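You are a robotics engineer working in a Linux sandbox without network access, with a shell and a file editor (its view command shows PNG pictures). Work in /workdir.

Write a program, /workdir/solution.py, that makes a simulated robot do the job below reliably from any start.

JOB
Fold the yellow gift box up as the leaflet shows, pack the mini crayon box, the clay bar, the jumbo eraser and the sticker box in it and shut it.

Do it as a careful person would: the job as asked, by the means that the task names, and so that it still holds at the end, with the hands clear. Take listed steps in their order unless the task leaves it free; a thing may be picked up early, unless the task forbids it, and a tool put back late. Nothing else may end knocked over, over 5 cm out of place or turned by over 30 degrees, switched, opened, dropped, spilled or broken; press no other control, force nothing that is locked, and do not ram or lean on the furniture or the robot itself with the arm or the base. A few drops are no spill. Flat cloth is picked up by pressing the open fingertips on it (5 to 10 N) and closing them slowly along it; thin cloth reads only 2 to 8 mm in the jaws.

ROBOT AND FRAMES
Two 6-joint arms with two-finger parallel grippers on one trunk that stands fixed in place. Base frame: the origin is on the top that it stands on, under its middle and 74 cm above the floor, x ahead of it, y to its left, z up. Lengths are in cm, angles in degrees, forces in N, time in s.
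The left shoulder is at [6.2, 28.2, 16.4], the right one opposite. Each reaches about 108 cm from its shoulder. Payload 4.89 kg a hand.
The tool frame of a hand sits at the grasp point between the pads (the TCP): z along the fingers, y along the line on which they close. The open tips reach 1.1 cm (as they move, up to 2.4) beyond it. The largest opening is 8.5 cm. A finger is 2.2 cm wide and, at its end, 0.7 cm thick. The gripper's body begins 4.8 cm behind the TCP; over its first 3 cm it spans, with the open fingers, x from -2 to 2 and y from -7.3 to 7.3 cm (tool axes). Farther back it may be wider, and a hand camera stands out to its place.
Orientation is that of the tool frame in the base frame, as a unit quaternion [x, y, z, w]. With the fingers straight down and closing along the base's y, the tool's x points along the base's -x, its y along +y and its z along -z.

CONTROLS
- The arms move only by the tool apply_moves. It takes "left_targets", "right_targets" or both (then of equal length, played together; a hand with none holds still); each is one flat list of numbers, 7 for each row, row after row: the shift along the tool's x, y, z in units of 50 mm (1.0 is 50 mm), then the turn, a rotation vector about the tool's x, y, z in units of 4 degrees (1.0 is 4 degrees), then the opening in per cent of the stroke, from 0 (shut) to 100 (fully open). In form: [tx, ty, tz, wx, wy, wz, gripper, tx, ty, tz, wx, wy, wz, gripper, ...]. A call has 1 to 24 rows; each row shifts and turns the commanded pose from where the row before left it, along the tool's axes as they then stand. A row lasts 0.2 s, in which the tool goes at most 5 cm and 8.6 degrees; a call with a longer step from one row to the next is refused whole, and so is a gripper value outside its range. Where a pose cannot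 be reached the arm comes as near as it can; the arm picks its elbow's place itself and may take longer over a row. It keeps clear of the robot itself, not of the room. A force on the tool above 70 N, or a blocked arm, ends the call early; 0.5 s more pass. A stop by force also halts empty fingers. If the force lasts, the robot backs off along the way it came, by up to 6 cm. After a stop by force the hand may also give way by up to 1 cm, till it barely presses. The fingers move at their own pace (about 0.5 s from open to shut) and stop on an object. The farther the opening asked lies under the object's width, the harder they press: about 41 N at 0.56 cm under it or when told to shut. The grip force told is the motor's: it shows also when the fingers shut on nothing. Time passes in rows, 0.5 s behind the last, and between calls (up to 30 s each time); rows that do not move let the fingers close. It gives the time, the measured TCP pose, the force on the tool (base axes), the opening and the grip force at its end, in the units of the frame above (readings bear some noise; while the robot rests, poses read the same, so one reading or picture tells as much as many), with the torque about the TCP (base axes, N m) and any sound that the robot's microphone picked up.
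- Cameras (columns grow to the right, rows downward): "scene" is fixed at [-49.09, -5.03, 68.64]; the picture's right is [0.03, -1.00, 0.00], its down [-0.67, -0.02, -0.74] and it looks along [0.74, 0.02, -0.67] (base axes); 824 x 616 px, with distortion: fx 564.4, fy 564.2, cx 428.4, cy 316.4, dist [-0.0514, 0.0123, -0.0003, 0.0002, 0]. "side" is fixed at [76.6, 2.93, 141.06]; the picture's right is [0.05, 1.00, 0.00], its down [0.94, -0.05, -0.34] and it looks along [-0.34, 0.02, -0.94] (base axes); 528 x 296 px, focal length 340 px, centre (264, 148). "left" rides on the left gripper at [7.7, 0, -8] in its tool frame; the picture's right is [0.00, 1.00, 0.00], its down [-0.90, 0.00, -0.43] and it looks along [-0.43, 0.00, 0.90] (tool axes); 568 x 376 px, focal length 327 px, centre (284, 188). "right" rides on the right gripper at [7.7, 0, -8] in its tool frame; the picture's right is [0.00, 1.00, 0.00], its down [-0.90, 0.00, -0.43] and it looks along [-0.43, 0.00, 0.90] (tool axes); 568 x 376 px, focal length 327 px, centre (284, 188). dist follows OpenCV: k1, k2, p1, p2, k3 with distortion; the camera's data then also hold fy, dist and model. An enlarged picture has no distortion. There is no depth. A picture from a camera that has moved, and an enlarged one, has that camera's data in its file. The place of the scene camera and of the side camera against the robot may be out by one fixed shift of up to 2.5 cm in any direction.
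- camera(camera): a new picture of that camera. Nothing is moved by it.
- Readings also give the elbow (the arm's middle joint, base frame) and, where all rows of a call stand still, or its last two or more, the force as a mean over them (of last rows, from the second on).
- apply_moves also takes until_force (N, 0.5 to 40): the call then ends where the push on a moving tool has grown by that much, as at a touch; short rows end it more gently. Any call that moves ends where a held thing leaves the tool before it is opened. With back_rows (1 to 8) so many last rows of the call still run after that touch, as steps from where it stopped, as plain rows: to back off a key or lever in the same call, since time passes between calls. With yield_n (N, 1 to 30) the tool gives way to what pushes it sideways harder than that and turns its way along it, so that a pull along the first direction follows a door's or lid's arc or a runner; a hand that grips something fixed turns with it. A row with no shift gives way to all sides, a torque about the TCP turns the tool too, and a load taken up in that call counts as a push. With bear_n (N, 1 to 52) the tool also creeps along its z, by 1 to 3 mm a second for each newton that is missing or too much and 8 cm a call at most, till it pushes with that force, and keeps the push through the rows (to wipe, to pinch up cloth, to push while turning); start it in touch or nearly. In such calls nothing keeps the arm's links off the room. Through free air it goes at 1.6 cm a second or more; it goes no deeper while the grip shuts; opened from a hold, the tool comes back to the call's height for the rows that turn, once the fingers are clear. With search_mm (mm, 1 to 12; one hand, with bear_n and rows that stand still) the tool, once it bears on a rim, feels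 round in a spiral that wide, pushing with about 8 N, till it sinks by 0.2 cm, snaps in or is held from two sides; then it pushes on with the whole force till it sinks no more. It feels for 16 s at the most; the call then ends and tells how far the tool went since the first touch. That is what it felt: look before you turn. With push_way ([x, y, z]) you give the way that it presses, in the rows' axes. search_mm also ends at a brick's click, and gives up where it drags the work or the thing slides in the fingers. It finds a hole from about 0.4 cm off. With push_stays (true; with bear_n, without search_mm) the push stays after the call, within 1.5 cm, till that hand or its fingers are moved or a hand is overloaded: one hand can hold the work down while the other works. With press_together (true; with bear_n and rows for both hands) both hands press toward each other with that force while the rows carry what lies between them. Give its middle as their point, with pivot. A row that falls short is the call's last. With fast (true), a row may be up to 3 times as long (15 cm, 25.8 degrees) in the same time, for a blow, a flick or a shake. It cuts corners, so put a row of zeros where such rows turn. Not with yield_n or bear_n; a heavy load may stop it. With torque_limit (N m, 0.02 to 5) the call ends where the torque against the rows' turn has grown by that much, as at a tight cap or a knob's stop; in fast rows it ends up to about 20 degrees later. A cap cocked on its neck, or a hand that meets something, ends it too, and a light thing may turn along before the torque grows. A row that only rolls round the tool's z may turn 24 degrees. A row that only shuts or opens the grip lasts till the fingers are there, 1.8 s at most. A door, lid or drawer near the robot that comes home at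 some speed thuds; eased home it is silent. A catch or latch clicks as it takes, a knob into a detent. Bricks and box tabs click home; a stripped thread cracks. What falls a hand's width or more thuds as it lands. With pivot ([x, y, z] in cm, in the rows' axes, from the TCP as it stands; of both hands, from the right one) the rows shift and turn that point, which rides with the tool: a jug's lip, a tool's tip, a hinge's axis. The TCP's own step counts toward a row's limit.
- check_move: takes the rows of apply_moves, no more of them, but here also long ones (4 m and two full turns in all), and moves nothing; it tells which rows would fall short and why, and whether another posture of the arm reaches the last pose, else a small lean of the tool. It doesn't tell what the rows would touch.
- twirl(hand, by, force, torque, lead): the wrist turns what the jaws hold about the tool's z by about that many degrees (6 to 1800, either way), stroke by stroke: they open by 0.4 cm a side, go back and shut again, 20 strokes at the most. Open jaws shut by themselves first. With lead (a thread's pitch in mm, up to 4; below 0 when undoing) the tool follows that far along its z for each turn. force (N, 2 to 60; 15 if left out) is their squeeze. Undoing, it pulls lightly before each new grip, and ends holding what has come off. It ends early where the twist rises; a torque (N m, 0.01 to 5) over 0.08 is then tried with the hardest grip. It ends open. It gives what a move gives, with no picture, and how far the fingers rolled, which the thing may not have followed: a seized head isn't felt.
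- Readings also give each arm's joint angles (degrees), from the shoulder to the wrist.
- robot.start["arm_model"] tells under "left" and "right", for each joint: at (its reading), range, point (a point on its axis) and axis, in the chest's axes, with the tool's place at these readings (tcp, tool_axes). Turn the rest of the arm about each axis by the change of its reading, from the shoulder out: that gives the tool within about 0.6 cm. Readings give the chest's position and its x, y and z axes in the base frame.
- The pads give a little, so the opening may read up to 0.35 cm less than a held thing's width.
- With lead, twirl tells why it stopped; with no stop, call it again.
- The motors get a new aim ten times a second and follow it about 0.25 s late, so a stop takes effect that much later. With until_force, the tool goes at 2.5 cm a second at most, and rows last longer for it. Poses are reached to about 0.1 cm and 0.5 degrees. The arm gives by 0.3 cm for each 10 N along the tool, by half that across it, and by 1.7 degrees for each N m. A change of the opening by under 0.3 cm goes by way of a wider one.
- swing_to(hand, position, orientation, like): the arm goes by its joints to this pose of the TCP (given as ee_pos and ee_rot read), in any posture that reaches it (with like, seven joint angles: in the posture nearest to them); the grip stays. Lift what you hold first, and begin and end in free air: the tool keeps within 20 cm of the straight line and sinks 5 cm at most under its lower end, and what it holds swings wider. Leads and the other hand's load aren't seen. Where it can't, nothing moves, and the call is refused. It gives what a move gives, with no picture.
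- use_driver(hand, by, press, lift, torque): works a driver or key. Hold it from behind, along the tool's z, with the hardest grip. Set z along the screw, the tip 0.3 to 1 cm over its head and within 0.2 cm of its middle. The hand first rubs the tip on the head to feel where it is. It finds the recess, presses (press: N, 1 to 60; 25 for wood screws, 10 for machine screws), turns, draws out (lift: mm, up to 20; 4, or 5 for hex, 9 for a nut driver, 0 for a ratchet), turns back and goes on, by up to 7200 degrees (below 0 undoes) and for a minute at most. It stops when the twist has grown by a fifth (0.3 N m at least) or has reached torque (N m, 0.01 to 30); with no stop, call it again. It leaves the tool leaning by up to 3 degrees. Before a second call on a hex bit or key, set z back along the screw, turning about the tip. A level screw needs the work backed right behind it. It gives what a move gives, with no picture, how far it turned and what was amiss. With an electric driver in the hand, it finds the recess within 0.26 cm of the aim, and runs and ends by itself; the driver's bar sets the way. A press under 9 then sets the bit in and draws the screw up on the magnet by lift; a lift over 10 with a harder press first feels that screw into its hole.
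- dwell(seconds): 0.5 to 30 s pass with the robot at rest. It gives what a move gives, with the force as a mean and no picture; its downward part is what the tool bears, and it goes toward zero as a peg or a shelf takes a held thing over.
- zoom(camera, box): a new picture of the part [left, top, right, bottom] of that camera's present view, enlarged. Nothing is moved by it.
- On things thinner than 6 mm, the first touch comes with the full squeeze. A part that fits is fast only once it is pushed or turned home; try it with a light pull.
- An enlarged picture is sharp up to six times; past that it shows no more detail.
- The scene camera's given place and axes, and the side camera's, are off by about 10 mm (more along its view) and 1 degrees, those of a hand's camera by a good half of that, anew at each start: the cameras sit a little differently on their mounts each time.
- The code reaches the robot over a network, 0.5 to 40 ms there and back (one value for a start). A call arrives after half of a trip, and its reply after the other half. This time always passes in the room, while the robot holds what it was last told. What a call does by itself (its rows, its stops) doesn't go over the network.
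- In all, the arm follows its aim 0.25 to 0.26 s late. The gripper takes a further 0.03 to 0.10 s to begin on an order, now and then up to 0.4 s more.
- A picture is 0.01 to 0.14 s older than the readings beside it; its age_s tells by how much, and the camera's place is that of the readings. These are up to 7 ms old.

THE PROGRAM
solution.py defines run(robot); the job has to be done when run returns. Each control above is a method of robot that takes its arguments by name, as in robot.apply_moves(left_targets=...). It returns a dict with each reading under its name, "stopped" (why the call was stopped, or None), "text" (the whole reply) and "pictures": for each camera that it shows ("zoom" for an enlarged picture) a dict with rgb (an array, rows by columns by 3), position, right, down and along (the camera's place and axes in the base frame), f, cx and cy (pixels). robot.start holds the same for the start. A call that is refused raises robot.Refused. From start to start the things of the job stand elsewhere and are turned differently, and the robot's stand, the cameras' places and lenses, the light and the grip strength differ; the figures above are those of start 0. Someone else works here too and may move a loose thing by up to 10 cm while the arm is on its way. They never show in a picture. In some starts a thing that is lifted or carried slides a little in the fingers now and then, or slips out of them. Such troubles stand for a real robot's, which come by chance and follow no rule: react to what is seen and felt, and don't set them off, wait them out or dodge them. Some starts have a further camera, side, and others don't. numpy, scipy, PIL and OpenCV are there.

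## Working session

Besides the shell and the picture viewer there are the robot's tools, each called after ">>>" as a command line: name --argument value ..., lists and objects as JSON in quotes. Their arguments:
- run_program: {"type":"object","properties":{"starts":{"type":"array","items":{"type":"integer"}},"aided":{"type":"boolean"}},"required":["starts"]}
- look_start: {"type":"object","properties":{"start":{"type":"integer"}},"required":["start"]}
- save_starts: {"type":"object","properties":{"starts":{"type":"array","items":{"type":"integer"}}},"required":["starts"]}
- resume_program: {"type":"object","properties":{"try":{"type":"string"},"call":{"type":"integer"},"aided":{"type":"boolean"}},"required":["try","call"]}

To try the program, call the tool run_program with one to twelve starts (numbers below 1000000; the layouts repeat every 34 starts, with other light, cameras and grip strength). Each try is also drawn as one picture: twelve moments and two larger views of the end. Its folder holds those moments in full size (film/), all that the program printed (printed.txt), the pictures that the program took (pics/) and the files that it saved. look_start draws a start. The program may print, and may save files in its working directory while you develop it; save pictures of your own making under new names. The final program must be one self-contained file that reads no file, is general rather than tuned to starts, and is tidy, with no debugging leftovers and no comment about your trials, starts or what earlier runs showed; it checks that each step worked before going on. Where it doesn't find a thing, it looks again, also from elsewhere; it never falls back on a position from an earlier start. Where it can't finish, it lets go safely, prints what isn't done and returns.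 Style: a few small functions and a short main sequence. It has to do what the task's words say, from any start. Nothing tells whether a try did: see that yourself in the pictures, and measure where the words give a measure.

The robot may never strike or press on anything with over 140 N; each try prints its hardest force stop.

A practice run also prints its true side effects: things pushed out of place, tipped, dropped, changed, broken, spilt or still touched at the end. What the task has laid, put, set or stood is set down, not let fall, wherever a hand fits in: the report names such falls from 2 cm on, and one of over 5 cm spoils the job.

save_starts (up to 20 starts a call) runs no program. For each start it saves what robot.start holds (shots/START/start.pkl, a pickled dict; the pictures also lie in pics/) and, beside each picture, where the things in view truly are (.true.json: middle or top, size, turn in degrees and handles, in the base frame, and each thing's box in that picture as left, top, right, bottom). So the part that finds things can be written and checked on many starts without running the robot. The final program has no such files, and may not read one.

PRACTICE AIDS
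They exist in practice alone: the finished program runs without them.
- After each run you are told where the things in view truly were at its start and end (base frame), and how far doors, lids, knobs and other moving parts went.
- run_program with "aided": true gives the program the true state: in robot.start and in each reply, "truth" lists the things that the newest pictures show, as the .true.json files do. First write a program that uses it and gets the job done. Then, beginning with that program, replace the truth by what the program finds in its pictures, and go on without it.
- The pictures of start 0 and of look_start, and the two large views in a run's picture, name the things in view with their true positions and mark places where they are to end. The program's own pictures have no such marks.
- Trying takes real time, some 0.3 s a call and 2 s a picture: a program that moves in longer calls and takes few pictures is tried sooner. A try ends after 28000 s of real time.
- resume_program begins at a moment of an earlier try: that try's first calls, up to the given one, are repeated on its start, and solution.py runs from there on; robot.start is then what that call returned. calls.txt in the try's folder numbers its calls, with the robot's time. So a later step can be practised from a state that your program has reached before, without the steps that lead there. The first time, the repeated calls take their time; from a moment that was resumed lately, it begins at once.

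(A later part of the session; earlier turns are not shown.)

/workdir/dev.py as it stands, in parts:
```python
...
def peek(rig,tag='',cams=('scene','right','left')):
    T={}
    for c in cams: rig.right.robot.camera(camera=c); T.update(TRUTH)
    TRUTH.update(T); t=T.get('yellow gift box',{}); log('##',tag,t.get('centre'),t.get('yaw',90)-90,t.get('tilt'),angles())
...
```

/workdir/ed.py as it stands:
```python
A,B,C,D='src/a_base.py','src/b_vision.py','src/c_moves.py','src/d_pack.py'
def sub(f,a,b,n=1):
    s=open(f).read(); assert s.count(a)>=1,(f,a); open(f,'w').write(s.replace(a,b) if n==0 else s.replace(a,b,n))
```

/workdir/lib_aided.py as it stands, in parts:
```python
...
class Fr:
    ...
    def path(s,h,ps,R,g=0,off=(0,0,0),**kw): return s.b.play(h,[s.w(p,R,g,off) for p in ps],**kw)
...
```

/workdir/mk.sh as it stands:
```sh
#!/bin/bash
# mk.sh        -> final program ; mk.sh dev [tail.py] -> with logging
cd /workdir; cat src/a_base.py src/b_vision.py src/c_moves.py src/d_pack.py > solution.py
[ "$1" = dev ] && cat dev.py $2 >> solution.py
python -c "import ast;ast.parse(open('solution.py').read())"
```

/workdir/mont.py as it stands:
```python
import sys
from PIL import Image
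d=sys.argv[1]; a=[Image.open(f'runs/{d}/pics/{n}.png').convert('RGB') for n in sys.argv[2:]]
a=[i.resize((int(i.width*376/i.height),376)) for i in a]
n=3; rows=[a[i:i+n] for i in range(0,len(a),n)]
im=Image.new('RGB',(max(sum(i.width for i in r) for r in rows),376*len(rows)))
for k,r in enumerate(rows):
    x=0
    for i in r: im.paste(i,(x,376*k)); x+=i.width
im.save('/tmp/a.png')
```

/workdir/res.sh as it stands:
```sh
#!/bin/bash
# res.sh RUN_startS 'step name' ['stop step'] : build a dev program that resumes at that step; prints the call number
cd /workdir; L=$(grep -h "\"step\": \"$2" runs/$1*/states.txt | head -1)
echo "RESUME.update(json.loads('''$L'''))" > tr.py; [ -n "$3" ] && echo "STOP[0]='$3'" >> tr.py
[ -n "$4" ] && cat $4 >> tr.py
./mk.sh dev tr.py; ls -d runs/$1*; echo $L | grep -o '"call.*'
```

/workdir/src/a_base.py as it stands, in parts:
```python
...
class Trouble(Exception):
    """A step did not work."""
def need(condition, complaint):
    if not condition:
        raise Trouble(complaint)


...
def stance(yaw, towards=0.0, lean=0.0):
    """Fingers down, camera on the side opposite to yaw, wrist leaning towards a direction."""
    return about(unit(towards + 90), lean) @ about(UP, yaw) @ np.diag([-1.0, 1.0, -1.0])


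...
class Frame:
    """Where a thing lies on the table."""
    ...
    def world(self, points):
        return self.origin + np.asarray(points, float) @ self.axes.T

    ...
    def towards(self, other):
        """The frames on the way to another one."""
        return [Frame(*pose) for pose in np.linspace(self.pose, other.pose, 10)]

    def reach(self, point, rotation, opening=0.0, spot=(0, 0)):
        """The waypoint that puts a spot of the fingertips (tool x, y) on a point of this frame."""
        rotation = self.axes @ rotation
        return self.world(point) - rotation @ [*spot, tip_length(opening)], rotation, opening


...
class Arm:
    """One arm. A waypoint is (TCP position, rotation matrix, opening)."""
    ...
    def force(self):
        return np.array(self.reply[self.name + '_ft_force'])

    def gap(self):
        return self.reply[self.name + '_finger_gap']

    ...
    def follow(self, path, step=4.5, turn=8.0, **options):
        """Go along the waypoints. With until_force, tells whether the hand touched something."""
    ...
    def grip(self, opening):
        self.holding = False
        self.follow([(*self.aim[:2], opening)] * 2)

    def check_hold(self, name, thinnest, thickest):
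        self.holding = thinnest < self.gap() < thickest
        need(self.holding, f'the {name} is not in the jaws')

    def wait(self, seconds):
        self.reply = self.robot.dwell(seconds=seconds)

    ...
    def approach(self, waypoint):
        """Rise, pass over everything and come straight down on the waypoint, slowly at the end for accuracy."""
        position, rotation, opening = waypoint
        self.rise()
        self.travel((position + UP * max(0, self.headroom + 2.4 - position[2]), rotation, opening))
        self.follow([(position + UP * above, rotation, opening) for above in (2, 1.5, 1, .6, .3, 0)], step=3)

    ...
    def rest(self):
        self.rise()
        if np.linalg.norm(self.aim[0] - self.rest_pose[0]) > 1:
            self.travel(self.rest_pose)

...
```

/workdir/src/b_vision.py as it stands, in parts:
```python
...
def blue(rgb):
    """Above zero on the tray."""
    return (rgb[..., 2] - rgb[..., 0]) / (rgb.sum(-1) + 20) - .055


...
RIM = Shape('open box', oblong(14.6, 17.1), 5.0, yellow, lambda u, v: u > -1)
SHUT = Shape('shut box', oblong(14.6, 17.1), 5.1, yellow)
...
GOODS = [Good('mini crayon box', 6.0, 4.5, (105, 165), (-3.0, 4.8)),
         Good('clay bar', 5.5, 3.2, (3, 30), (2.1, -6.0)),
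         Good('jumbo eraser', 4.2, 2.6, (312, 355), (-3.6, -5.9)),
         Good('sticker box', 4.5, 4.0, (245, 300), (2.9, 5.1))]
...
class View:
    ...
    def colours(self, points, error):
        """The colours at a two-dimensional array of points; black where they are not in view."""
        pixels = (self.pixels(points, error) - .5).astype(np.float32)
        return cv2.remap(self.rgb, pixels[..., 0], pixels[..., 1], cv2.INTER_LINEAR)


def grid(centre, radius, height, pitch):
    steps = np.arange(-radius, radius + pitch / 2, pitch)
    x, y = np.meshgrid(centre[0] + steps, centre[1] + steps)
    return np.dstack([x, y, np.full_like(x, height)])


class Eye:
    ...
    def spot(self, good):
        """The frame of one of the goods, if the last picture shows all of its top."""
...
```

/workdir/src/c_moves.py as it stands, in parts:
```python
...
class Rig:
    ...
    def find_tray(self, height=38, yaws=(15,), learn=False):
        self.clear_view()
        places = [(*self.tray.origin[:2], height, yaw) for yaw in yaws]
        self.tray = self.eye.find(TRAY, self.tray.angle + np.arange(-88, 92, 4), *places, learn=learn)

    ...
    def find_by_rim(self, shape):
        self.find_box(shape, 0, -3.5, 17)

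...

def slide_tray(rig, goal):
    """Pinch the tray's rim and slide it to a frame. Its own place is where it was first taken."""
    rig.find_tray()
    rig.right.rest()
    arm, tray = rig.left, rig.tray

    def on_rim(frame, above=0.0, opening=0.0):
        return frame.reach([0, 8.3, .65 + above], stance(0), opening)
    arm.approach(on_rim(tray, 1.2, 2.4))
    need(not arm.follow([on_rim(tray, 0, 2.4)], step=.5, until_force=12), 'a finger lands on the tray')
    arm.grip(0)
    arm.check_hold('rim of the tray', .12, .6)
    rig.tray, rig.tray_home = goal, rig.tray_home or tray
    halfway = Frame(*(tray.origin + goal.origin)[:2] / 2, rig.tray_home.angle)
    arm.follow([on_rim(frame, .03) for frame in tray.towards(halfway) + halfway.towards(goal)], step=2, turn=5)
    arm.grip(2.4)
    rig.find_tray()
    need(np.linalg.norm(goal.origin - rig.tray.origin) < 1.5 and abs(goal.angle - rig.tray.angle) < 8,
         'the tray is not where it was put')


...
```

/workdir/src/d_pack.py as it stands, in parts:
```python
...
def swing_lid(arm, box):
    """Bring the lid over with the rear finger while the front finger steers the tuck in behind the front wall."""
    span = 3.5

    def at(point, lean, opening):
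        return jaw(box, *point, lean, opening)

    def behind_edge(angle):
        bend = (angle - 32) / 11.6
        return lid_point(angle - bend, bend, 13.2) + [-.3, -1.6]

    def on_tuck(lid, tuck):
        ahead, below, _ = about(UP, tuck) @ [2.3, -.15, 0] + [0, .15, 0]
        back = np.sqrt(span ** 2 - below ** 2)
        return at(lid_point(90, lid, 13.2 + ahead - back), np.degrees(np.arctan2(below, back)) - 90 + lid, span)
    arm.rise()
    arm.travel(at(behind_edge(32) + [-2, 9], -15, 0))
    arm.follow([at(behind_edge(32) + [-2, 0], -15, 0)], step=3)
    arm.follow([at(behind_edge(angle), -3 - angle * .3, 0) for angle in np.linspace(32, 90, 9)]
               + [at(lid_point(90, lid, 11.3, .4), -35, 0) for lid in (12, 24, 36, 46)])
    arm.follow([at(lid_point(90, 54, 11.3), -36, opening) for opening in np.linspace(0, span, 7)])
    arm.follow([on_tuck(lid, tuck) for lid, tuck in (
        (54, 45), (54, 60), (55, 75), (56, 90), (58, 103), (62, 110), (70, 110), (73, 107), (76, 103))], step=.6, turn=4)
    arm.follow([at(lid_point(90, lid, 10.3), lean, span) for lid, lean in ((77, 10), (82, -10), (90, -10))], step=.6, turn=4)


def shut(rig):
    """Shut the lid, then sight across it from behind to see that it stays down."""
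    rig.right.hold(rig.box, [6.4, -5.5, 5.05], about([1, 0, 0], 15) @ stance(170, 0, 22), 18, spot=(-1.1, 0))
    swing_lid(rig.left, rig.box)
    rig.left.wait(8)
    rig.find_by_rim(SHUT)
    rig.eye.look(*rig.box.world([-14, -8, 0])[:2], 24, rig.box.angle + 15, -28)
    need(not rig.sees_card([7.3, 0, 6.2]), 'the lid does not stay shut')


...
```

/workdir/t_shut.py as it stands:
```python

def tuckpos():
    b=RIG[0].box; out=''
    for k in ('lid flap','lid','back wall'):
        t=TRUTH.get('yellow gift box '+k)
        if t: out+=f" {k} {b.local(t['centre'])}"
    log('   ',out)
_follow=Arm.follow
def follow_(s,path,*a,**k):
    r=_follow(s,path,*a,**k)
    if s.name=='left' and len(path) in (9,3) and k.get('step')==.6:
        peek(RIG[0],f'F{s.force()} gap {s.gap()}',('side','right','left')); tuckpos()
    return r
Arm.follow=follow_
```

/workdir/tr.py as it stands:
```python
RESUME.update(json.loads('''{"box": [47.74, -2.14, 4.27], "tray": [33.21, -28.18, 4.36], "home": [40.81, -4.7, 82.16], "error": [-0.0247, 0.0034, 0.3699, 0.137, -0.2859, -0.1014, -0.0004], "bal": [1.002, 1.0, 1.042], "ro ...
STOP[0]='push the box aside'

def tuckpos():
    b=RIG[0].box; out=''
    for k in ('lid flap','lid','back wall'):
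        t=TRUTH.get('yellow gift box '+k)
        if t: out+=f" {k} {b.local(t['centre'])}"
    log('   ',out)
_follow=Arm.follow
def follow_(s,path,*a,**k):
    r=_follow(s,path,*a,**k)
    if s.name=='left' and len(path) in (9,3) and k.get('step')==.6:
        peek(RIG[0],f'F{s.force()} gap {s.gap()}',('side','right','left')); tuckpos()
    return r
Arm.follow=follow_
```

View /tmp/a.png

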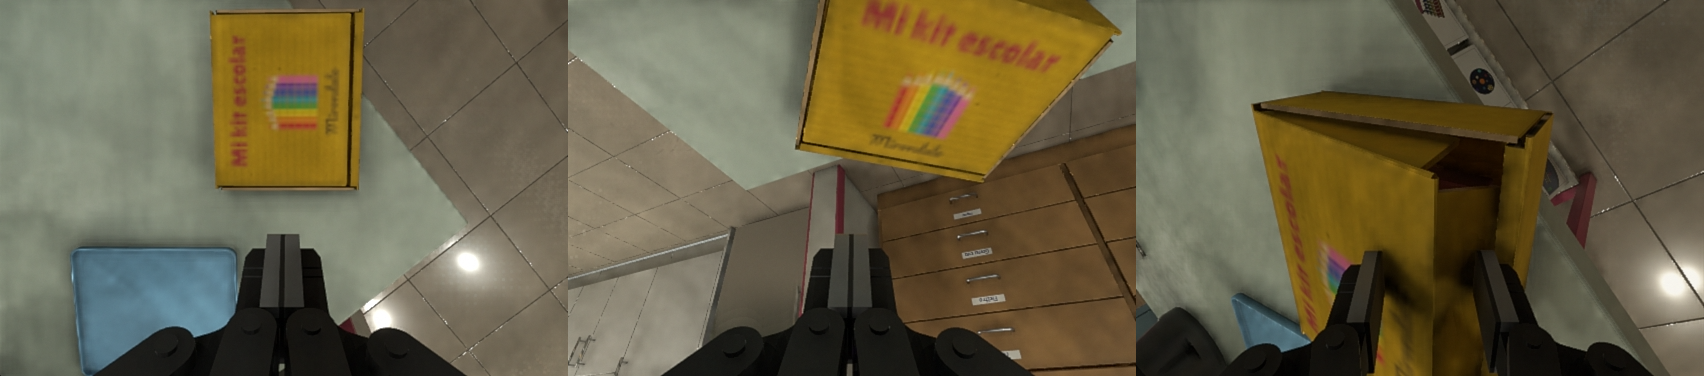

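```bash
cd /workdir; rm -rf src_070; cp -r src src_070; python - <<'E'
from ed import *
sub(D,"""        (54, 45), (54, 60), (55, 75), (56, 90), (58, 103), (62, 110), (70, 110), (73, 107), (76, 103))], step=.6, turn=4)
""","""        (54, 45), (54, 60), (55, 75), (56, 90), (58, 105), (62, 117), (70, 121), (73, 120), (77, 115))], step=.6, turn=4)
    need(np.linalg.norm(arm.force()) < 12, 'the lid catches on a wall')
""")
sub(D,"""((77, 10), (82, -10), (90, -10))""","""((78, 10), (82, -10), (90, -10))""")
sub(D,"""    rig.find_by_rim(SHUT)
""","""    rig.find_by_rim(SHUT)
    need(not any(rig.eye.spot(good) for good in GOODS), 'the lid has sprung open')
""")
sub(C,'''def slide_tray(rig, goal):
    """Pinch the tray's rim and slide it to a frame. Its own place is where it was first taken."""
    rig.find_tray()
    rig.right.rest()
    arm, tray = rig.left, rig.tray

    def on_rim(frame, above=0.0, opening=0.0):
        return frame.reach([0, 8.3, .65 + above], stance(0), opening)
    arm.approach(on_rim(tray, 1.2, 2.4))
    need(not arm.follow([on_rim(tray, 0, 2.4)], step=.5, until_force=12), 'a finger lands on the tray')
    arm.grip(0)
    arm.check_hold('rim of the tray', .12, .6)
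    rig.tray, rig.tray_home = goal, rig.tray_home or tray
    halfway = Frame(*(tray.origin + goal.origin)[:2] / 2, rig.tray_home.angle)
    arm.follow([on_rim(frame, .03) for frame in tray.towards(halfway) + halfway.towards(goal)], step=2, turn=5)
''','''def on_rim(tray, u, above=0.0, opening=0.0):
    return tray.reach([u, 8.3, .65 + above], stance(0), opening)


def pinch_rim(arm, eye, tray):
    """Take the tray's left rim where none of the goods lies beside it. Tells how far from the middle."""
    def crowding(u):
        return np.mean(blue(eye.view.colours(tray.world(grid((u, 6.6), 1.2, 1.8, .4)), eye.error)) < 0) + abs(u) / 40
    for u in sorted((0, -3, 3, -6, 6), key=crowding)[:3]:
        arm.approach(on_rim(tray, u, 2, 2.4))
        if not arm.follow([on_rim(tray, u, 0, 2.4)], step=.5, until_force=12):
            arm.grip(0)
            arm.check_hold('rim of the tray', .12, .6)
            return u
    raise Trouble('there is no room for the fingers at the rim of the tray')


def slide_tray(rig, goal):
    """Slide the tray to a frame. Its own place is where it was first taken."""
    rig.find_tray()
    rig.right.rest()
    arm, tray = rig.left, rig.tray
    u = pinch_rim(arm, rig.eye, tray)
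    rig.tray, rig.tray_home = goal, rig.tray_home or tray
    halfway = Frame(*(tray.origin + goal.origin)[:2] / 2, rig.tray_home.angle)
    arm.follow([on_rim(frame, u, .03) for frame in tray.towards(halfway) + halfway.towards(goal)], step=2, turn=5)
''')
E
cat >> t_shut.py <<'E'
OFFS=[(.3,0),(0,0),(0,0),(0,0)]
_sw=swing_lid
def swing_lid(arm,box):
    o=OFFS.pop(0); return _sw(arm,Frame(*box.world([*o,0])[:2],box.angle))
E
./res.sh 070_start28 'shut the lid' 'push the box aside' t_shut.py; python mont.py 070_start10 018_right 021_right 070_right
```

```text
runs/070_start28
"call": 420}
```

>>> resume_program --try "070_start28" --call 420 --aided true

```text
start 28: the program ran to its end; ended at 878 s after 29 calls; force stops 0; side effects: kit tray was pushed out of place; picture: runs/073_start28/film.png
truly, at the start (base frame, cm): yellow gift box middle [13.5, 19.2, 0.2], turned 143.0 degrees; mini crayon box middle [45.1, -0.7, 1.3], turned -98.0 degrees; yellow gift box inside top [13.4, 19.1, 0.3], turned 143.0 degrees; clay bar middle [43.9, -9.6, 1.3], turned -98.0 degrees; jumbo eraser middle [37.5, 0.3, 1.2], turned -98.0 degrees; sticker box middle [36.3, -8.6, 1.3], turned -98.0 degrees; blue goods tray middle [40.9, -4.7, 0.6], turned -98.0 degrees; yellow gift box left side middle [22.4, 12.6, 0.2], turned to 0.0 degrees (shut 90.0, open 0.0); yellow gift box left back ear middle [16.7, 5.0, 0.2], turned to 0.0 degrees (shut 90.0, open 0.0); yellow gift box left front ear middle [28.2, 20.4, 0.2], turned to -0.0 degrees (shut 90.0, open 0.0); yellow gift box left lid wing middle [10.2, -1.9, 0.2], turned to 0.0 degrees (shut 90.0, open 0.0)
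truly, at the end (base frame, cm): yellow gift box middle [47.8, -2.1, 0.2], turned 94.0 degrees; yellow gift box lid middle [47.0, -2.2, 5.0], turned to 92.5 degrees (shut 90.0, open 0.0); yellow gift box left lid wing middle [48.0, -10.3, 3.2], turned to 89.9 degrees (shut 90.0, open 0.0); yellow gift box left back ear middle [41.4, -8.6, 2.6], turned to 89.4 degrees (shut 90.0, open 0.0); yellow gift box left side middle [48.4, -10.7, 2.6], turned to 89.8 degrees (shut 90.0, open 0.0); yellow gift box back wall middle [40.5, -2.7, 2.6], turned to 87.3 degrees (shut 90.0, open 0.0); yellow gift box wall top middle [54.6, -1.6, 5.0], turned to 90.1 degrees (shut 90.0, open 0.0); yellow gift box left front ear middle [55.0, -7.3, 2.6], turned to 89.6 degrees (shut 90.0, open 0.0); yellow gift box lid flap middle [53.8, -1.6, 3.0], turned to 87.1 degrees (shut 90.0, open 0.0); yellow gift box inner wall middle [54.2, -1.6, 2.6], turned to 89.1 degrees (shut 90.0, open 0.0); yellow gift box front wall middle [54.9, -1.5, 2.6], turned to 89.4 degrees (shut 90.0, open 0.0); yellow gift box right lid wing middle [46.7, 5.9, 3.2], turned to 93.3 degrees (shut 90.0, open 0.0); yellow gift box right side middle [47.1, 6.5, 2.6], turned to 90.3 degrees (shut 90.0, open 0.0); blue goods tray middle [33.5, -28.2, 0.6], turned -176.0 degrees
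truly, parts that move: yellow gift box left side turns from 90 (shut) to 0 (open) degrees: 0 at the start, 0 to 89.8 on the way, 89.8 at the end; yellow gift box left back ear turns from 90 (shut) to 0 (open) degrees: 0 at the start, 0 to 89.8 on the way, 89.4 at the end; yellow gift box left front ear turns from 90 (shut) to 0 (open) degrees: -0 at the start, -0 to 89.6 on the way, 89.6 at the end; yellow gift box left lid wing turns from 90 (shut) to 0 (open) degrees: 0 at the start, 0 to 91.4 on the way, 89.9 at the end; yellow gift box wall top turns from 90 (shut) to 0 (open) degrees: 90.1 at the start, 90.1 to 90.1 on the way, 90.1 at the end; yellow gift box lid flap turns from 90 (shut) to 0 (open) degrees: 57.2 at the start, 57.2 to 93.8 on the way, 87.1 at the end; yellow gift box lid turns from 90 (shut) to 0 (open) degrees: -0.2 at the start, -0.2 to 92.5 on the way, 92.5 at the end; yellow gift box inner wall turns from 90 (shut) to 0 (open) degrees: 89.1 at the start, 89.1 to 89.1 on the way, 89.1 at the end
partial trial ended
```

```bash
cd /workdir; d=$(ls -d runs/*_start28 | tail -1); cat $d/log.txt; grep ' l ' $d/moves.txt | cut -c1-110; ls $d/pics | grep png | tr '\n' ' '
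```

```text
* shut the lid @ 420 0s
swing_lid @ 425 10s
## F[2.1 2.  0.7] gap 3.55 [47.8, -2.1, 0.2] 5.0 0 F=89 I=89 Lw=90 Ls=90 Lid=80 Tk=94 Rbe=89 Rfe=90 Rw=93 Rs=90 T=90
     lid flap [5.78 0.11 6.2 ] lid [-0.94  0.01  6.5 ]
## F[-0.9 -0.2  0.6] gap 3.53 [47.8, -2.1, 0.2] 5.0 0 B=87 F=89 I=89 Lw=90 Ls=90 Lid=92 Tk=87 Rfe=90 Rw=93 Rs=90 T=90
     lid flap [6.08 0.09 3.  ] lid [-0.64 -0.01  5.  ] back wall [-7.26 -0.02  2.6 ]
  dwell 438 [0.3, 0.4, 0.4] [0.9, -0.6, 16.4]
 find 446 shut box [47.62 -2.17  4.4 ] err [-0.19 -0.05] 0.4 B=87 F=89 I=89 Lbe=89 Lw=90 Ls=90 Lid=92 Tk=87 Rw=93 T=90 
 spot 446 mini crayon box None 
 spot 446 clay bar None 
 spot 446 jumbo eraser None 
 spot 446 sticker box None 
 sees [-0.1]  B=87 F=89 I=89 Lbe=89 Lfe=90 Lw=90 Ls=90 Lid=92 Tk=87 T=90
  q1 [26.7, 59.2]
426 t836 l 9 tip [-24.66   3.51  17.05] F [-0.3 -0.1  0.2] gap 0.0 
427 t837 l 4 tip [-24.47   3.31   8.06] F [-0.7  0.5  0.5] gap 0.0 
428 t840 l 13 tip [ 0.94  3.55 13.01] F [-0.4  0.   1.2] gap 0.0 
429 t842 l 7 tip [ 3.67  3.56 12.77] F [-0.9  1.   0.6] gap 3.55 
430 t848 l 24 tip [4.29 3.51 6.71] F [2.2 1.8 0.7] gap 3.55 
434 t851 l 13 tip [5.27 3.61 5.52] F [-0.9 -0.1  0.6] gap 3.53 
440 t862 l 3 tip [ 5.14  3.55 17.14] F [ 0.2 -0.   0.2] gap 3.53 
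441 t864 l 7 tip [-1.44 32.49 19.7 ] F [ 0.2  0.8 -0.4] gap 0.02 
472_right.png 483_side.png 484_right.png 485_left.png 487_side.png 488_right.png 489_left.png 499_right.png 502_right.png 
```

View /tmp/a.png

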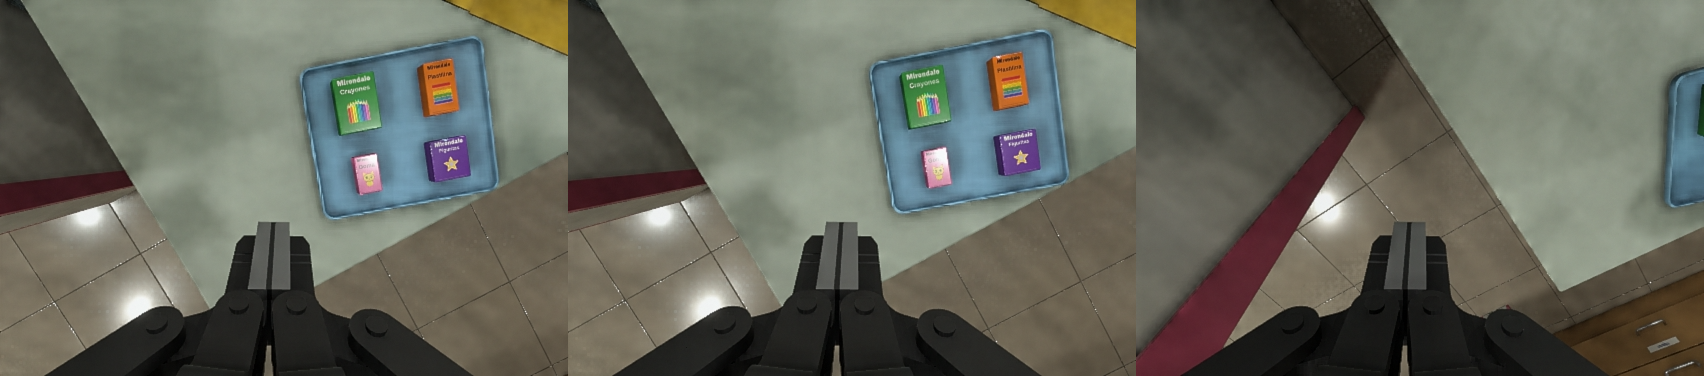

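```bash
cd /workdir; sed -i 's/^OFFS=.*/OFFS=[(-.3,0),(0,0),(0,0),(0,0)]/' t_shut.py; ./res.sh 070_start28 'shut the lid' 'push the box aside' t_shut.py
```

```text
runs/070_start28
"call": 420}
```

>>> resume_program --try "070_start28" --call 420 --aided true

```text
start 28: the program ran to its end; ended at 879 s after 29 calls; force stops 0; side effects: kit tray was pushed out of place; picture: runs/074_start28/film.png
truly, at the start (base frame, cm): yellow gift box middle [13.5, 19.2, 0.2], turned 143.0 degrees; mini crayon box middle [45.1, -0.7, 1.3], turned -98.0 degrees; yellow gift box inside top [13.4, 19.1, 0.3], turned 143.0 degrees; clay bar middle [43.9, -9.6, 1.3], turned -98.0 degrees; jumbo eraser middle [37.5, 0.3, 1.2], turned -98.0 degrees; sticker box middle [36.3, -8.6, 1.3], turned -98.0 degrees; blue goods tray middle [40.9, -4.7, 0.6], turned -98.0 degrees; yellow gift box left side middle [22.4, 12.6, 0.2], turned to 0.0 degrees (shut 90.0, open 0.0); yellow gift box left back ear middle [16.7, 5.0, 0.2], turned to 0.0 degrees (shut 90.0, open 0.0); yellow gift box left front ear middle [28.2, 20.4, 0.2], turned to -0.0 degrees (shut 90.0, open 0.0); yellow gift box left lid wing middle [10.2, -1.9, 0.2], turned to 0.0 degrees (shut 90.0, open 0.0)
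truly, at the end (base frame, cm): yellow gift box middle [47.7, -2.1, 0.2], turned 94.0 degrees; yellow gift box lid middle [47.0, -2.1, 5.0], turned to 92.2 degrees (shut 90.0, open 0.0); yellow gift box left lid wing middle [48.0, -10.3, 3.2], turned to 89.8 degrees (shut 90.0, open 0.0); yellow gift box left back ear middle [41.4, -8.6, 2.6], turned to 89.4 degrees (shut 90.0, open 0.0); yellow gift box left side middle [48.4, -10.7, 2.6], turned to 89.8 degrees (shut 90.0, open 0.0); yellow gift box back wall middle [40.5, -2.7, 2.6], turned to 87.3 degrees (shut 90.0, open 0.0); yellow gift box wall top middle [54.6, -1.6, 5.0], turned to 90.1 degrees (shut 90.0, open 0.0); yellow gift box left front ear middle [55.0, -7.3, 2.6], turned to 89.6 degrees (shut 90.0, open 0.0); yellow gift box lid flap middle [53.8, -1.6, 3.1], turned to 87.3 degrees (shut 90.0, open 0.0); yellow gift box inner wall middle [54.2, -1.6, 2.6], turned to 89.1 degrees (shut 90.0, open 0.0); yellow gift box front wall middle [54.9, -1.5, 2.6], turned to 89.4 degrees (shut 90.0, open 0.0); yellow gift box right lid wing middle [46.7, 6.0, 3.2], turned to 93.3 degrees (shut 90.0, open 0.0); yellow gift box right side middle [47.1, 6.5, 2.6], turned to 90.3 degrees (shut 90.0, open 0.0); blue goods tray middle [33.5, -28.2, 0.6], turned -176.0 degrees
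truly, parts that move: yellow gift box left side turns from 90 (shut) to 0 (open) degrees: 0 at the start, 0 to 89.8 on the way, 89.8 at the end; yellow gift box left back ear turns from 90 (shut) to 0 (open) degrees: 0 at the start, 0 to 89.8 on the way, 89.4 at the end; yellow gift box left front ear turns from 90 (shut) to 0 (open) degrees: -0 at the start, -0 to 89.6 on the way, 89.6 at the end; yellow gift box left lid wing turns from 90 (shut) to 0 (open) degrees: 0 at the start, 0 to 91.4 on the way, 89.8 at the end; yellow gift box wall top turns from 90 (shut) to 0 (open) degrees: 90.1 at the start, 90.1 to 90.1 on the way, 90.1 at the end; yellow gift box lid flap turns from 90 (shut) to 0 (open) degrees: 57.2 at the start, 57.2 to 108 on the way, 87.3 at the end; yellow gift box lid turns from 90 (shut) to 0 (open) degrees: -0.2 at the start, -0.2 to 92.2 on the way, 92.2 at the end; yellow gift box inner wall turns from 90 (shut) to 0 (open) degrees: 89.1 at the start, 89.1 to 89.1 on the way, 89.1 at the end
partial trial ended
```

```bash
cd /workdir; d=$(ls -d runs/*_start28 | tail -1); grep -v spot $d/log.txt; grep ' l ' $d/moves.txt | cut -c1-110; sed -i 's/^OFFS=.*/OFFS=[(.9,0),(0,0),(0,0),(0,0)]/' t_shut.py; ./res.sh 070_start28 'shut the lid' 'push the box aside' t_shut.py
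```

```text
* shut the lid @ 420 0s
swing_lid @ 425 15s
## F[1.5 0.1 1.4] gap 3.61 [47.8, -2.1, 0.2] 5.0 0 F=89 I=89 Lw=90 Ls=90 Lid=79 Tk=108 Rbe=89 Rfe=90 Rw=93 Rs=90 T=90
     lid flap [5.28 0.05 6.4 ] lid [-1.04  0.02  6.6 ]
## F[ 0.3 -0.7  0.7] gap 3.45 [47.8, -2.1, 0.2] 5.0 0 B=87 F=89 I=89 Lw=90 Ls=90 Lid=92 Tk=87 Rfe=90 Rw=93 Rs=90 T=90
     lid flap [6.08 0.09 3.1 ] lid [-0.64  0.09  5.  ] back wall [-7.26 -0.02  2.6 ]
  dwell 438 [0.5, 0.0, -0.1] [1.0, 0.1, 17.1]
 find 446 shut box [47.62 -2.16  4.41] err [-0.09 -0.05] 0.4 B=87 F=89 I=89 Lbe=89 Lw=90 Ls=90 Lid=92 Tk=87 Rw=93 T=90 
 sees [-0.11]  B=87 F=89 I=89 Lbe=89 Lfe=90 Lw=90 Ls=90 Lid=92 Tk=87 T=90
  q1 [26.8, 60.0]
426 t836 l 9 tip [-25.31   3.53  17.06] F [-0.4 -0.2  0.2] gap 0.0 
427 t838 l 4 tip [-25.06   3.29   8.1 ] F [ 0.8 -0.4 -0.4] gap 0.0 
428 t841 l 13 tip [ 0.4   3.66 13.01] F [-0.2  0.2  1.3] gap 0.0 
429 t842 l 7 tip [ 3.03  3.55 12.79] F [-0.8  1.3 -0.3] gap 3.49 
430 t848 l 24 tip [3.71 3.47 6.69] F [ 1.5 -0.   1.4] gap 3.61 
434 t851 l 13 tip [4.73 3.57 5.56] F [ 0.2 -0.7  0.7] gap 3.45 
440 t862 l 3 tip [ 4.65  3.49 17.11] F [-0.4  0.6 -0.1] gap 3.48 
441 t864 l 7 tip [-1.51 32.55 19.65] F [ 0.2  0.1 -1. ] gap 0.0 
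runs/070_start28
"call": 420}
```

>>> resume_program --try "070_start28" --call 420 --aided true

```text
start 28: the program ran to its end; ended at 904 s after 47 calls; force stops 0; side effects: kit tray was pushed out of place; picture: runs/075_start28/film.png
truly, at the start (base frame, cm): yellow gift box middle [13.5, 19.2, 0.2], turned 143.0 degrees; mini crayon box middle [45.1, -0.7, 1.3], turned -98.0 degrees; yellow gift box inside top [13.4, 19.1, 0.3], turned 143.0 degrees; clay bar middle [43.9, -9.6, 1.3], turned -98.0 degrees; jumbo eraser middle [37.5, 0.3, 1.2], turned -98.0 degrees; sticker box middle [36.3, -8.6, 1.3], turned -98.0 degrees; blue goods tray middle [40.9, -4.7, 0.6], turned -98.0 degrees; yellow gift box left side middle [22.4, 12.6, 0.2], turned to 0.0 degrees (shut 90.0, open 0.0); yellow gift box left back ear middle [16.7, 5.0, 0.2], turned to 0.0 degrees (shut 90.0, open 0.0); yellow gift box left front ear middle [28.2, 20.4, 0.2], turned to -0.0 degrees (shut 90.0, open 0.0); yellow gift box left lid wing middle [10.2, -1.9, 0.2], turned to 0.0 degrees (shut 90.0, open 0.0)
truly, at the end (base frame, cm): yellow gift box lid middle [46.1, -2.0, 4.8], turned to 94.1 degrees (shut 90.0, open 0.0); yellow gift box left lid wing middle [46.6, -10.2, 2.9], turned to 89.0 degrees (shut 90.0, open 0.0); yellow gift box left side middle [47.0, -10.6, 2.6], turned to 89.8 degrees (shut 90.0, open 0.0); yellow gift box left back ear middle [40.1, -8.1, 2.6], turned to 89.4 degrees (shut 90.0, open 0.0); yellow gift box wall top middle [53.7, -1.8, 5.0], turned to 90.0 degrees (shut 90.0, open 0.0); yellow gift box back wall middle [39.5, -2.2, 2.6], turned to 87.5 degrees (shut 90.0, open 0.0); yellow gift box left front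 ear middle [53.8, -7.5, 2.6], turned to 89.6 degrees (shut 90.0, open 0.0); yellow gift box lid flap middle [52.8, -1.8, 2.6], turned to 85.5 degrees (shut 90.0, open 0.0); yellow gift box inner wall middle [53.3, -1.8, 2.6], turned to 89.1 degrees (shut 90.0, open 0.0); yellow gift box front wall middle [54.0, -1.8, 2.6], turned to 89.4 degrees (shut 90.0, open 0.0); yellow gift box right lid wing middle [46.1, 6.1, 2.9], turned to 92.6 degrees (shut 90.0, open 0.0); yellow gift box right front ear middle [53.5, 3.9, 2.5], turned to 89.6 degrees (shut 90.0, open 0.0); yellow gift box right side middle [46.6, 6.7, 2.6], turned to 90.2 degrees (shut 90.0, open 0.0); blue goods tray middle [33.5, -28.2, 0.6], turned -176.0 degrees
truly, parts that move: yellow gift box left side turns from 90 (shut) to 0 (open) degrees: 0 at the start, 0 to 89.8 on the way, 89.8 at the end; yellow gift box left back ear turns from 90 (shut) to 0 (open) degrees: 0 at the start, 0 to 89.8 on the way, 89.4 at the end; yellow gift box left front ear turns from 90 (shut) to 0 (open) degrees: -0 at the start, -0 to 89.6 on the way, 89.6 at the end; yellow gift box left lid wing turns from 90 (shut) to 0 (open) degrees: 0 at the start, 0 to 91.4 on the way, 89 at the end; yellow gift box wall top turns from 90 (shut) to 0 (open) degrees: 90.1 at the start, 90 to 90.1 on the way, 90 at the end; yellow gift box lid flap turns from 90 (shut) to 0 (open) degrees: 57.2 at the start, 57.2 to 92.3 on the way, 85.5 at the end; yellow gift box lid turns from 90 (shut) to 0 (open) degrees: -0.2 at the start, -0.2 to 94.1 on the way, 94.1 at the end; yellow gift box inner wall turns from 90 (shut) to 0 (open) degrees: 89.1 at the start, 89.1 to 89.1 on the way, 89.1 at the end
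Trouble: the lid catches on a wall.
partial trial ended
```

```bash
cd /workdir; d=$(ls -d runs/*_start28 | tail -1); grep -v 'spot.*None' $d/log.txt; grep ' l ' $d/moves.txt | cut -c1-110; ls $d/pics | grep png | tr '\n' ' '
```

```text
* shut the lid @ 420 0s
swing_lid @ 425 19s
## F[-4.1  1.9 16.3] gap 3.85 [47.8, -2.1, 0.2] 4.0 0 F=89 I=89 Lw=91 Ls=90 Lid=76 Tk=92 Rbe=89 Rfe=90 Rw=94 Rs=90 T=90
     lid flap [ 5.98 -0.    6.9 ] lid [-0.93  0.11  6.9 ]
FAIL ['shut:914', 'swing_lid:1114', 'swing_lid:907', 'need:27'] Trouble('the lid catches on a wall')
## fail [47.8, -2.1, 0.2] 4.0 0 B=88 F=89 I=89 Lbe=89 Lw=91 Ls=90 Lid=76 Tk=92 Rbe=89 Rfe=90 Rw=94 Rs=90 T=90
* shut the lid @ 439 57s
swing_lid @ 443 62s
## F[-0.1  0.8  1.1] gap 3.51 [46.8, -2.0, 0.2] 2.0 0 B=86 F=89 I=89 Lbe=89 Lw=89 Ls=90 Lid=81 Tk=92 Rbe=89 Rfe=90 Rw=93 Rs=90 T=90
     lid flap [ 4.87 -0.02  6.1 ] lid [-1.92  0.28  6.5 ] back wall [-8.23  0.45  2.6 ]
## F[0.5 0.2 0.8] gap 3.48 [46.9, -2.0, 0.2] 2.0 0 B=88 F=89 I=89 Lw=89 Ls=90 Lid=94 Tk=86 Rfe=90 Rw=93 Rs=90 T=90
     lid flap [ 5.17 -0.05  2.6 ] lid [-1.63  0.26  4.8 ] back wall [-8.12  0.55  2.6 ]
  dwell 456 [0.5, -0.1, 0.7] [0.3, -0.2, -0.4]
 find 464 shut box [46.67 -2.04  1.47]  B=88 F=89 I=89 Lw=89 Ls=90 Lid=94 Tk=86 Rfe=90 Rw=93 Rs=90 T=90 
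 sees [-0.11]  B=88 F=89 I=89 Lfe=90 Lw=89 Ls=90 Lid=94 Tk=86 Rfe=90 Rw=93 Rs=90 T=90
  q1 [26.9, 59.8]
426 t836 l 9 tip [-24.17   3.49  17.07] F [0.5 0.2 0.7] gap 0.0 
427 t837 l 4 tip [-23.79   3.3    8.02] F [-0.8  0.5  0.4] gap 0.0 
428 t840 l 13 tip [ 1.48  3.56 12.96] F [-0.4 -0.1  0.6] gap 0.0 
429 t842 l 7 tip [ 4.24  3.58 12.82] F [-0.6 -0.1  0.8] gap 3.52 
430 t848 l 24 tip [4.75 3.53 7.12] F [-3.9  2.2 16.3] gap 3.85 
437 t850 l 2 tip [4.84 3.54 7.54] F [ 0.   0.2 -0.3] gap 5.83 
438 t851 l 4 tip [ 4.69  3.61 21.64] F [ 0.3 -0.2 -1.2] gap 5.83 
444 t860 l 8 tip [-24.94   3.63  17.24] F [ 0.   0.  -0.5] gap 0.02 
445 t862 l 4 tip [-25.01   3.27   7.76] F [-0.3 -0.3 -0.1] gap 0.02 
446 t865 l 13 tip [ 0.9   3.57 13.27] F [-0.4  0.  -0.6] gap 0.02 
447 t867 l 7 tip [ 3.45  3.42 12.64] F [-0.2  0.5 -0.7] gap 3.51 
448 t873 l 24 tip [3.63 3.63 6.62] F [-0.   0.8  1.1] gap 3.51 
452 t876 l 14 tip [5.02 3.49 5.18] F [0.5 0.2 0.8] gap 3.48 
458 t887 l 3 tip [ 4.96  3.51 16.97] F [ 0.2  0.8 -0.3] gap 3.48 
459 t889 l 7 tip [-1.37 32.36 19.89] F [-0.6  0.8 -0.6] gap 0.0 
472_right.png 483_side.png 484_right.png 485_left.png 486_scene.png 487_right.png 488_left.png 501_side.png 502_right.png 503_left.png 505_side.png 506_right.png 507_left.png 517_right.png 520_right.png 
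```

```bash
cd /workdir; cat > t_shut.py <<'E'

N=[0]
_follow=Arm.follow
def follow_(s,path,*a,**k):
    r=_follow(s,path,*a,**k)
    if s.name=='left' and len(path)==9 and k.get('step')==.6 and not N[0]:
        N[0]=1; s.wait(8); _follow(s,path[::-1],*a,**k); RIG[0].last_look=(RIM,0,-3.5,17); raise Trouble('injected')
    if s.name=='left' and len(path) in (13,7,9,3) and N[0]: peek(RIG[0],f'{len(path)} F{s.force()} gap {s.gap()}',('side','right','left'))
    return r
Arm.follow=follow_
E
./res.sh 070_start28 'shut the lid' 'push the box aside' t_shut.py
```

```text
runs/070_start28
"call": 420}
```

>>> resume_program --try "070_start28" --call 420 --aided true

```text
start 28: the program ran to its end; ended at 933 s after 66 calls; force stops 0; side effects: kit tray was pushed out of place; picture: runs/076_start28/film.png
truly, at the start (base frame, cm): yellow gift box middle [13.5, 19.2, 0.2], turned 143.0 degrees; mini crayon box middle [45.1, -0.7, 1.3], turned -98.0 degrees; yellow gift box inside top [13.4, 19.1, 0.3], turned 143.0 degrees; clay bar middle [43.9, -9.6, 1.3], turned -98.0 degrees; jumbo eraser middle [37.5, 0.3, 1.2], turned -98.0 degrees; sticker box middle [36.3, -8.6, 1.3], turned -98.0 degrees; blue goods tray middle [40.9, -4.7, 0.6], turned -98.0 degrees; yellow gift box left side middle [22.4, 12.6, 0.2], turned to 0.0 degrees (shut 90.0, open 0.0); yellow gift box left back ear middle [16.7, 5.0, 0.2], turned to 0.0 degrees (shut 90.0, open 0.0); yellow gift box left front ear middle [28.2, 20.4, 0.2], turned to -0.0 degrees (shut 90.0, open 0.0); yellow gift box left lid wing middle [10.2, -1.9, 0.2], turned to 0.0 degrees (shut 90.0, open 0.0)
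truly, at the end (base frame, cm): yellow gift box middle [47.7, -2.2, 0.2], turned 95.0 degrees; yellow gift box inside top [47.5, -2.2, 0.3], turned 95.0 degrees; yellow gift box lid middle [47.0, -2.3, 4.9], turned to 92.8 degrees (shut 90.0, open 0.0); yellow gift box left lid wing middle [48.0, -10.4, 3.1], turned to 89.1 degrees (shut 90.0, open 0.0); yellow gift box left side middle [48.4, -10.8, 2.6], turned to 90.3 degrees (shut 90.0, open 0.0); yellow gift box back wall middle [40.5, -2.8, 2.6], turned to 87.4 degrees (shut 90.0, open 0.0); yellow gift box wall top middle [54.5, -1.6, 5.0], turned to 90.1 degrees (shut 90.0, open 0.0); yellow gift box left front ear middle [55.0, -7.3, 2.5], turned to 89.6 degrees (shut 90.0, open 0.0); yellow gift box inner wall middle [54.1, -1.7, 2.6], turned to 89.1 degrees (shut 90.0, open 0.0); yellow gift box front wall middle [54.9, -1.6, 2.6], turned to 89.4 degrees (shut 90.0, open 0.0); yellow gift box right lid wing middle [46.6, 5.9, 3.1], turned to 92.1 degrees (shut 90.0, open 0.0); yellow gift box right side middle [47.0, 6.4, 2.6], turned to 90.2 degrees (shut 90.0, open 0.0); blue goods tray middle [33.5, -28.2, 0.6], turned -176.0 degrees
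truly, parts that move: yellow gift box left side turns from 90 (shut) to 0 (open) degrees: 0 at the start, 0 to 90.4 on the way, 90.3 at the end; yellow gift box left back ear turns from 90 (shut) to 0 (open) degrees: 0 at the start, 0 to 101.7 on the way, 89.4 at the end; yellow gift box left front ear turns from 90 (shut) to 0 (open) degrees: -0 at the start, -0 to 89.6 on the way, 89.6 at the end; yellow gift box left lid wing turns from 90 (shut) to 0 (open) degrees: 0 at the start, 0 to 91.4 on the way, 89.1 at the end; yellow gift box wall top turns from 90 (shut) to 0 (open) degrees: 90.1 at the start, 90.1 to 90.1 on the way, 90.1 at the end; yellow gift box lid flap turns from 90 (shut) to 0 (open) degrees: 57.2 at the start, 57.1 to 107.4 on the way, 86.8 at the end; yellow gift box lid turns from 90 (shut) to 0 (open) degrees: -0.2 at the start, -0.2 to 92.8 on the way, 92.8 at the end; yellow gift box inner wall turns from 90 (shut) to 0 (open) degrees: 89.1 at the start, 89.1 to 89.1 on the way, 89.1 at the end
Trouble: injected.
partial trial ended
```

```bash
cd /workdir; d=$(ls -d runs/*_start28 | tail -1); grep -v 'spot.*None' $d/log.txt; grep ' l ' $d/moves.txt | cut -c1-110 | tail -14; ls $d/pics | grep png | tr '\n' ' '
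```

```text
* shut the lid @ 420 0s
swing_lid @ 425 16s
  dwell 431 [1.5, 0.0, 0.6] [-0.7, -0.1, 16.9]
FAIL ['shut:914', 'swing_lid:905', 'follow_:1103'] Trouble('injected')
## fail [47.7, -2.2, 0.2] 5.0 0 F=89 I=89 Lbe=89 Lw=90 Ls=90 Lid=63 Tk=59 Rw=93 Rs=90 T=90
## 7 F[0.8 0.2 0. ] gap 0.0 [47.7, -2.2, 0.2] 5.0 0 F=89 I=89 Lbe=89 Lw=90 Ls=90 Lid=46 Tk=59 Rw=93 Rs=90 T=90
 find 445 open box [47.63 -2.24  4.51] err [-0.07 -0.04] -0.5 B=49 F=89 I=89 Lbe=89 Lw=90 Ls=90 Lid=46 Tk=59 Rw=93 T=90 
* shut the lid @ 445 69s
swing_lid @ 450 79s
## 9 F[ 0.5 -1.   0. ] gap 0.0 [47.7, -2.2, 0.2] 5.0 0 B=49 F=89 I=89 Lbe=89 Lw=90 Ls=90 Lid=46 Tk=59 Rs=90 T=90
## 13 F[-0.3 -0.6  1.4] gap 0.0 [47.7, -2.2, 0.2] 5.0 0 B=79 F=89 I=89 Lbe=102 Lw=90 Ls=90 Lid=59 Tk=59 Rbe=90 Rw=93 Rs=90 T=90
## 7 F[-0.3  0.7 -0.1] gap 3.49 [47.7, -2.2, 0.2] 5.0 0 B=82 F=89 I=89 Lbe=90 Lw=91 Ls=90 Lid=63 Tk=59 Rbe=89 Rw=93 Rs=90 T=90
## 9 F[2.2 0.9 1.2] gap 3.66 [47.7, -2.2, 0.2] 5.0 0 B=86 F=89 I=89 Lbe=89 Lw=89 Ls=90 Lid=80 Tk=107 Rbe=89 Rfe=90 Rw=92 Rs=90 T=90
## 3 F[-0.9  0.  -0.1] gap 3.46 [47.7, -2.2, 0.2] 5.0 0 B=87 F=89 I=89 Lbe=89 Lw=89 Ls=90 Lid=93 Tk=87 Rfe=90 Rw=92 Rs=90 T=90
  dwell 472 [0.7, -0.8, -0.8] [0.6, 1.0, 16.8]
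## 7 F[-0.3  0.6  0. ] gap 0.0 [47.7, -2.2, 0.2] 5.0 0 B=87 F=89 I=89 Lbe=89 Lw=89 Ls=90 Lid=93 Tk=87 Rw=92 Rs=90 T=90
 find 483 shut box [47.59 -2.26  4.77] err [-0.11 -0.06] -0.2 B=87 F=89 I=89 Lw=89 Ls=90 Lid=93 Tk=87 Rw=92 Rs=90 T=90 
 sees [-0.11]  B=87 F=89 I=89 Lfe=90 Lw=89 Ls=90 Lid=93 Rw=92 Rs=90 T=90
  q1 [27.0, 59.9]
428 t841 l 13 tip [ 0.59  3.43 13.01] F [0.  0.4 1.2] gap 0.0 
429 t843 l 7 tip [ 3.36  3.58 12.78] F [-0.7  0.2  0.8] gap 3.52 
430 t848 l 24 tip [3.99 3.5  6.73] F [2.9 0.4 2.1] gap 3.61 
432 t860 l 17 tip [ 4.14  3.57 12.44] F [-1.1 -0.1  0.6] gap 3.53 
436 t862 l 3 tip [ 4.27  3.8  22.19] F [-0.6  0.3 -0.4] gap 3.53 
438 t865 l 7 tip [-1.45 32.48 19.7 ] F [0.8 0.1 0. ] gap 0.0 
451 t890 l 9 tip [-24.75   3.49  16.83] F [ 0.4 -1.   0. ] gap 0.0 
455 t891 l 3 tip [-25.02   3.51   8.03] F [0.1 0.5 0.2] gap 0.0 
456 t894 l 13 tip [ 0.9   3.52 13.22] F [-0.3 -0.6  1.4] gap 0.0 
460 t896 l 7 tip [ 3.25  3.46 12.67] F [-0.2  0.7 -0.1] gap 3.49 
464 t902 l 24 tip [3.8  3.55 6.62] F [2.3 0.7 1.2] gap 3.66 
468 t905 l 13 tip [4.77 3.48 5.46] F [-0.9  0.1 -0.1] gap 3.46 
474 t916 l 3 tip [ 4.77  3.25 16.82] F [-0.   0.7  0. ] gap 3.46 
475 t918 l 7 tip [-1.21 32.71 19.9 ] F [-0.3  0.6  0. ] gap 0.0 
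472_right.png 485_scene.png 486_right.png 487_left.png 491_side.png 492_right.png 493_left.png 497_right.png 504_side.png 505_right.png 506_left.png 509_side.png 510_right.png 511_left.png 513_side.png 514_right.png 515_left.png 517_side.png 518_right.png 519_left.png 521_side.png 522_right.png 523_left.png 529_side.png 530_right.png 531_left.png 536_right.png 539_right.png 
```

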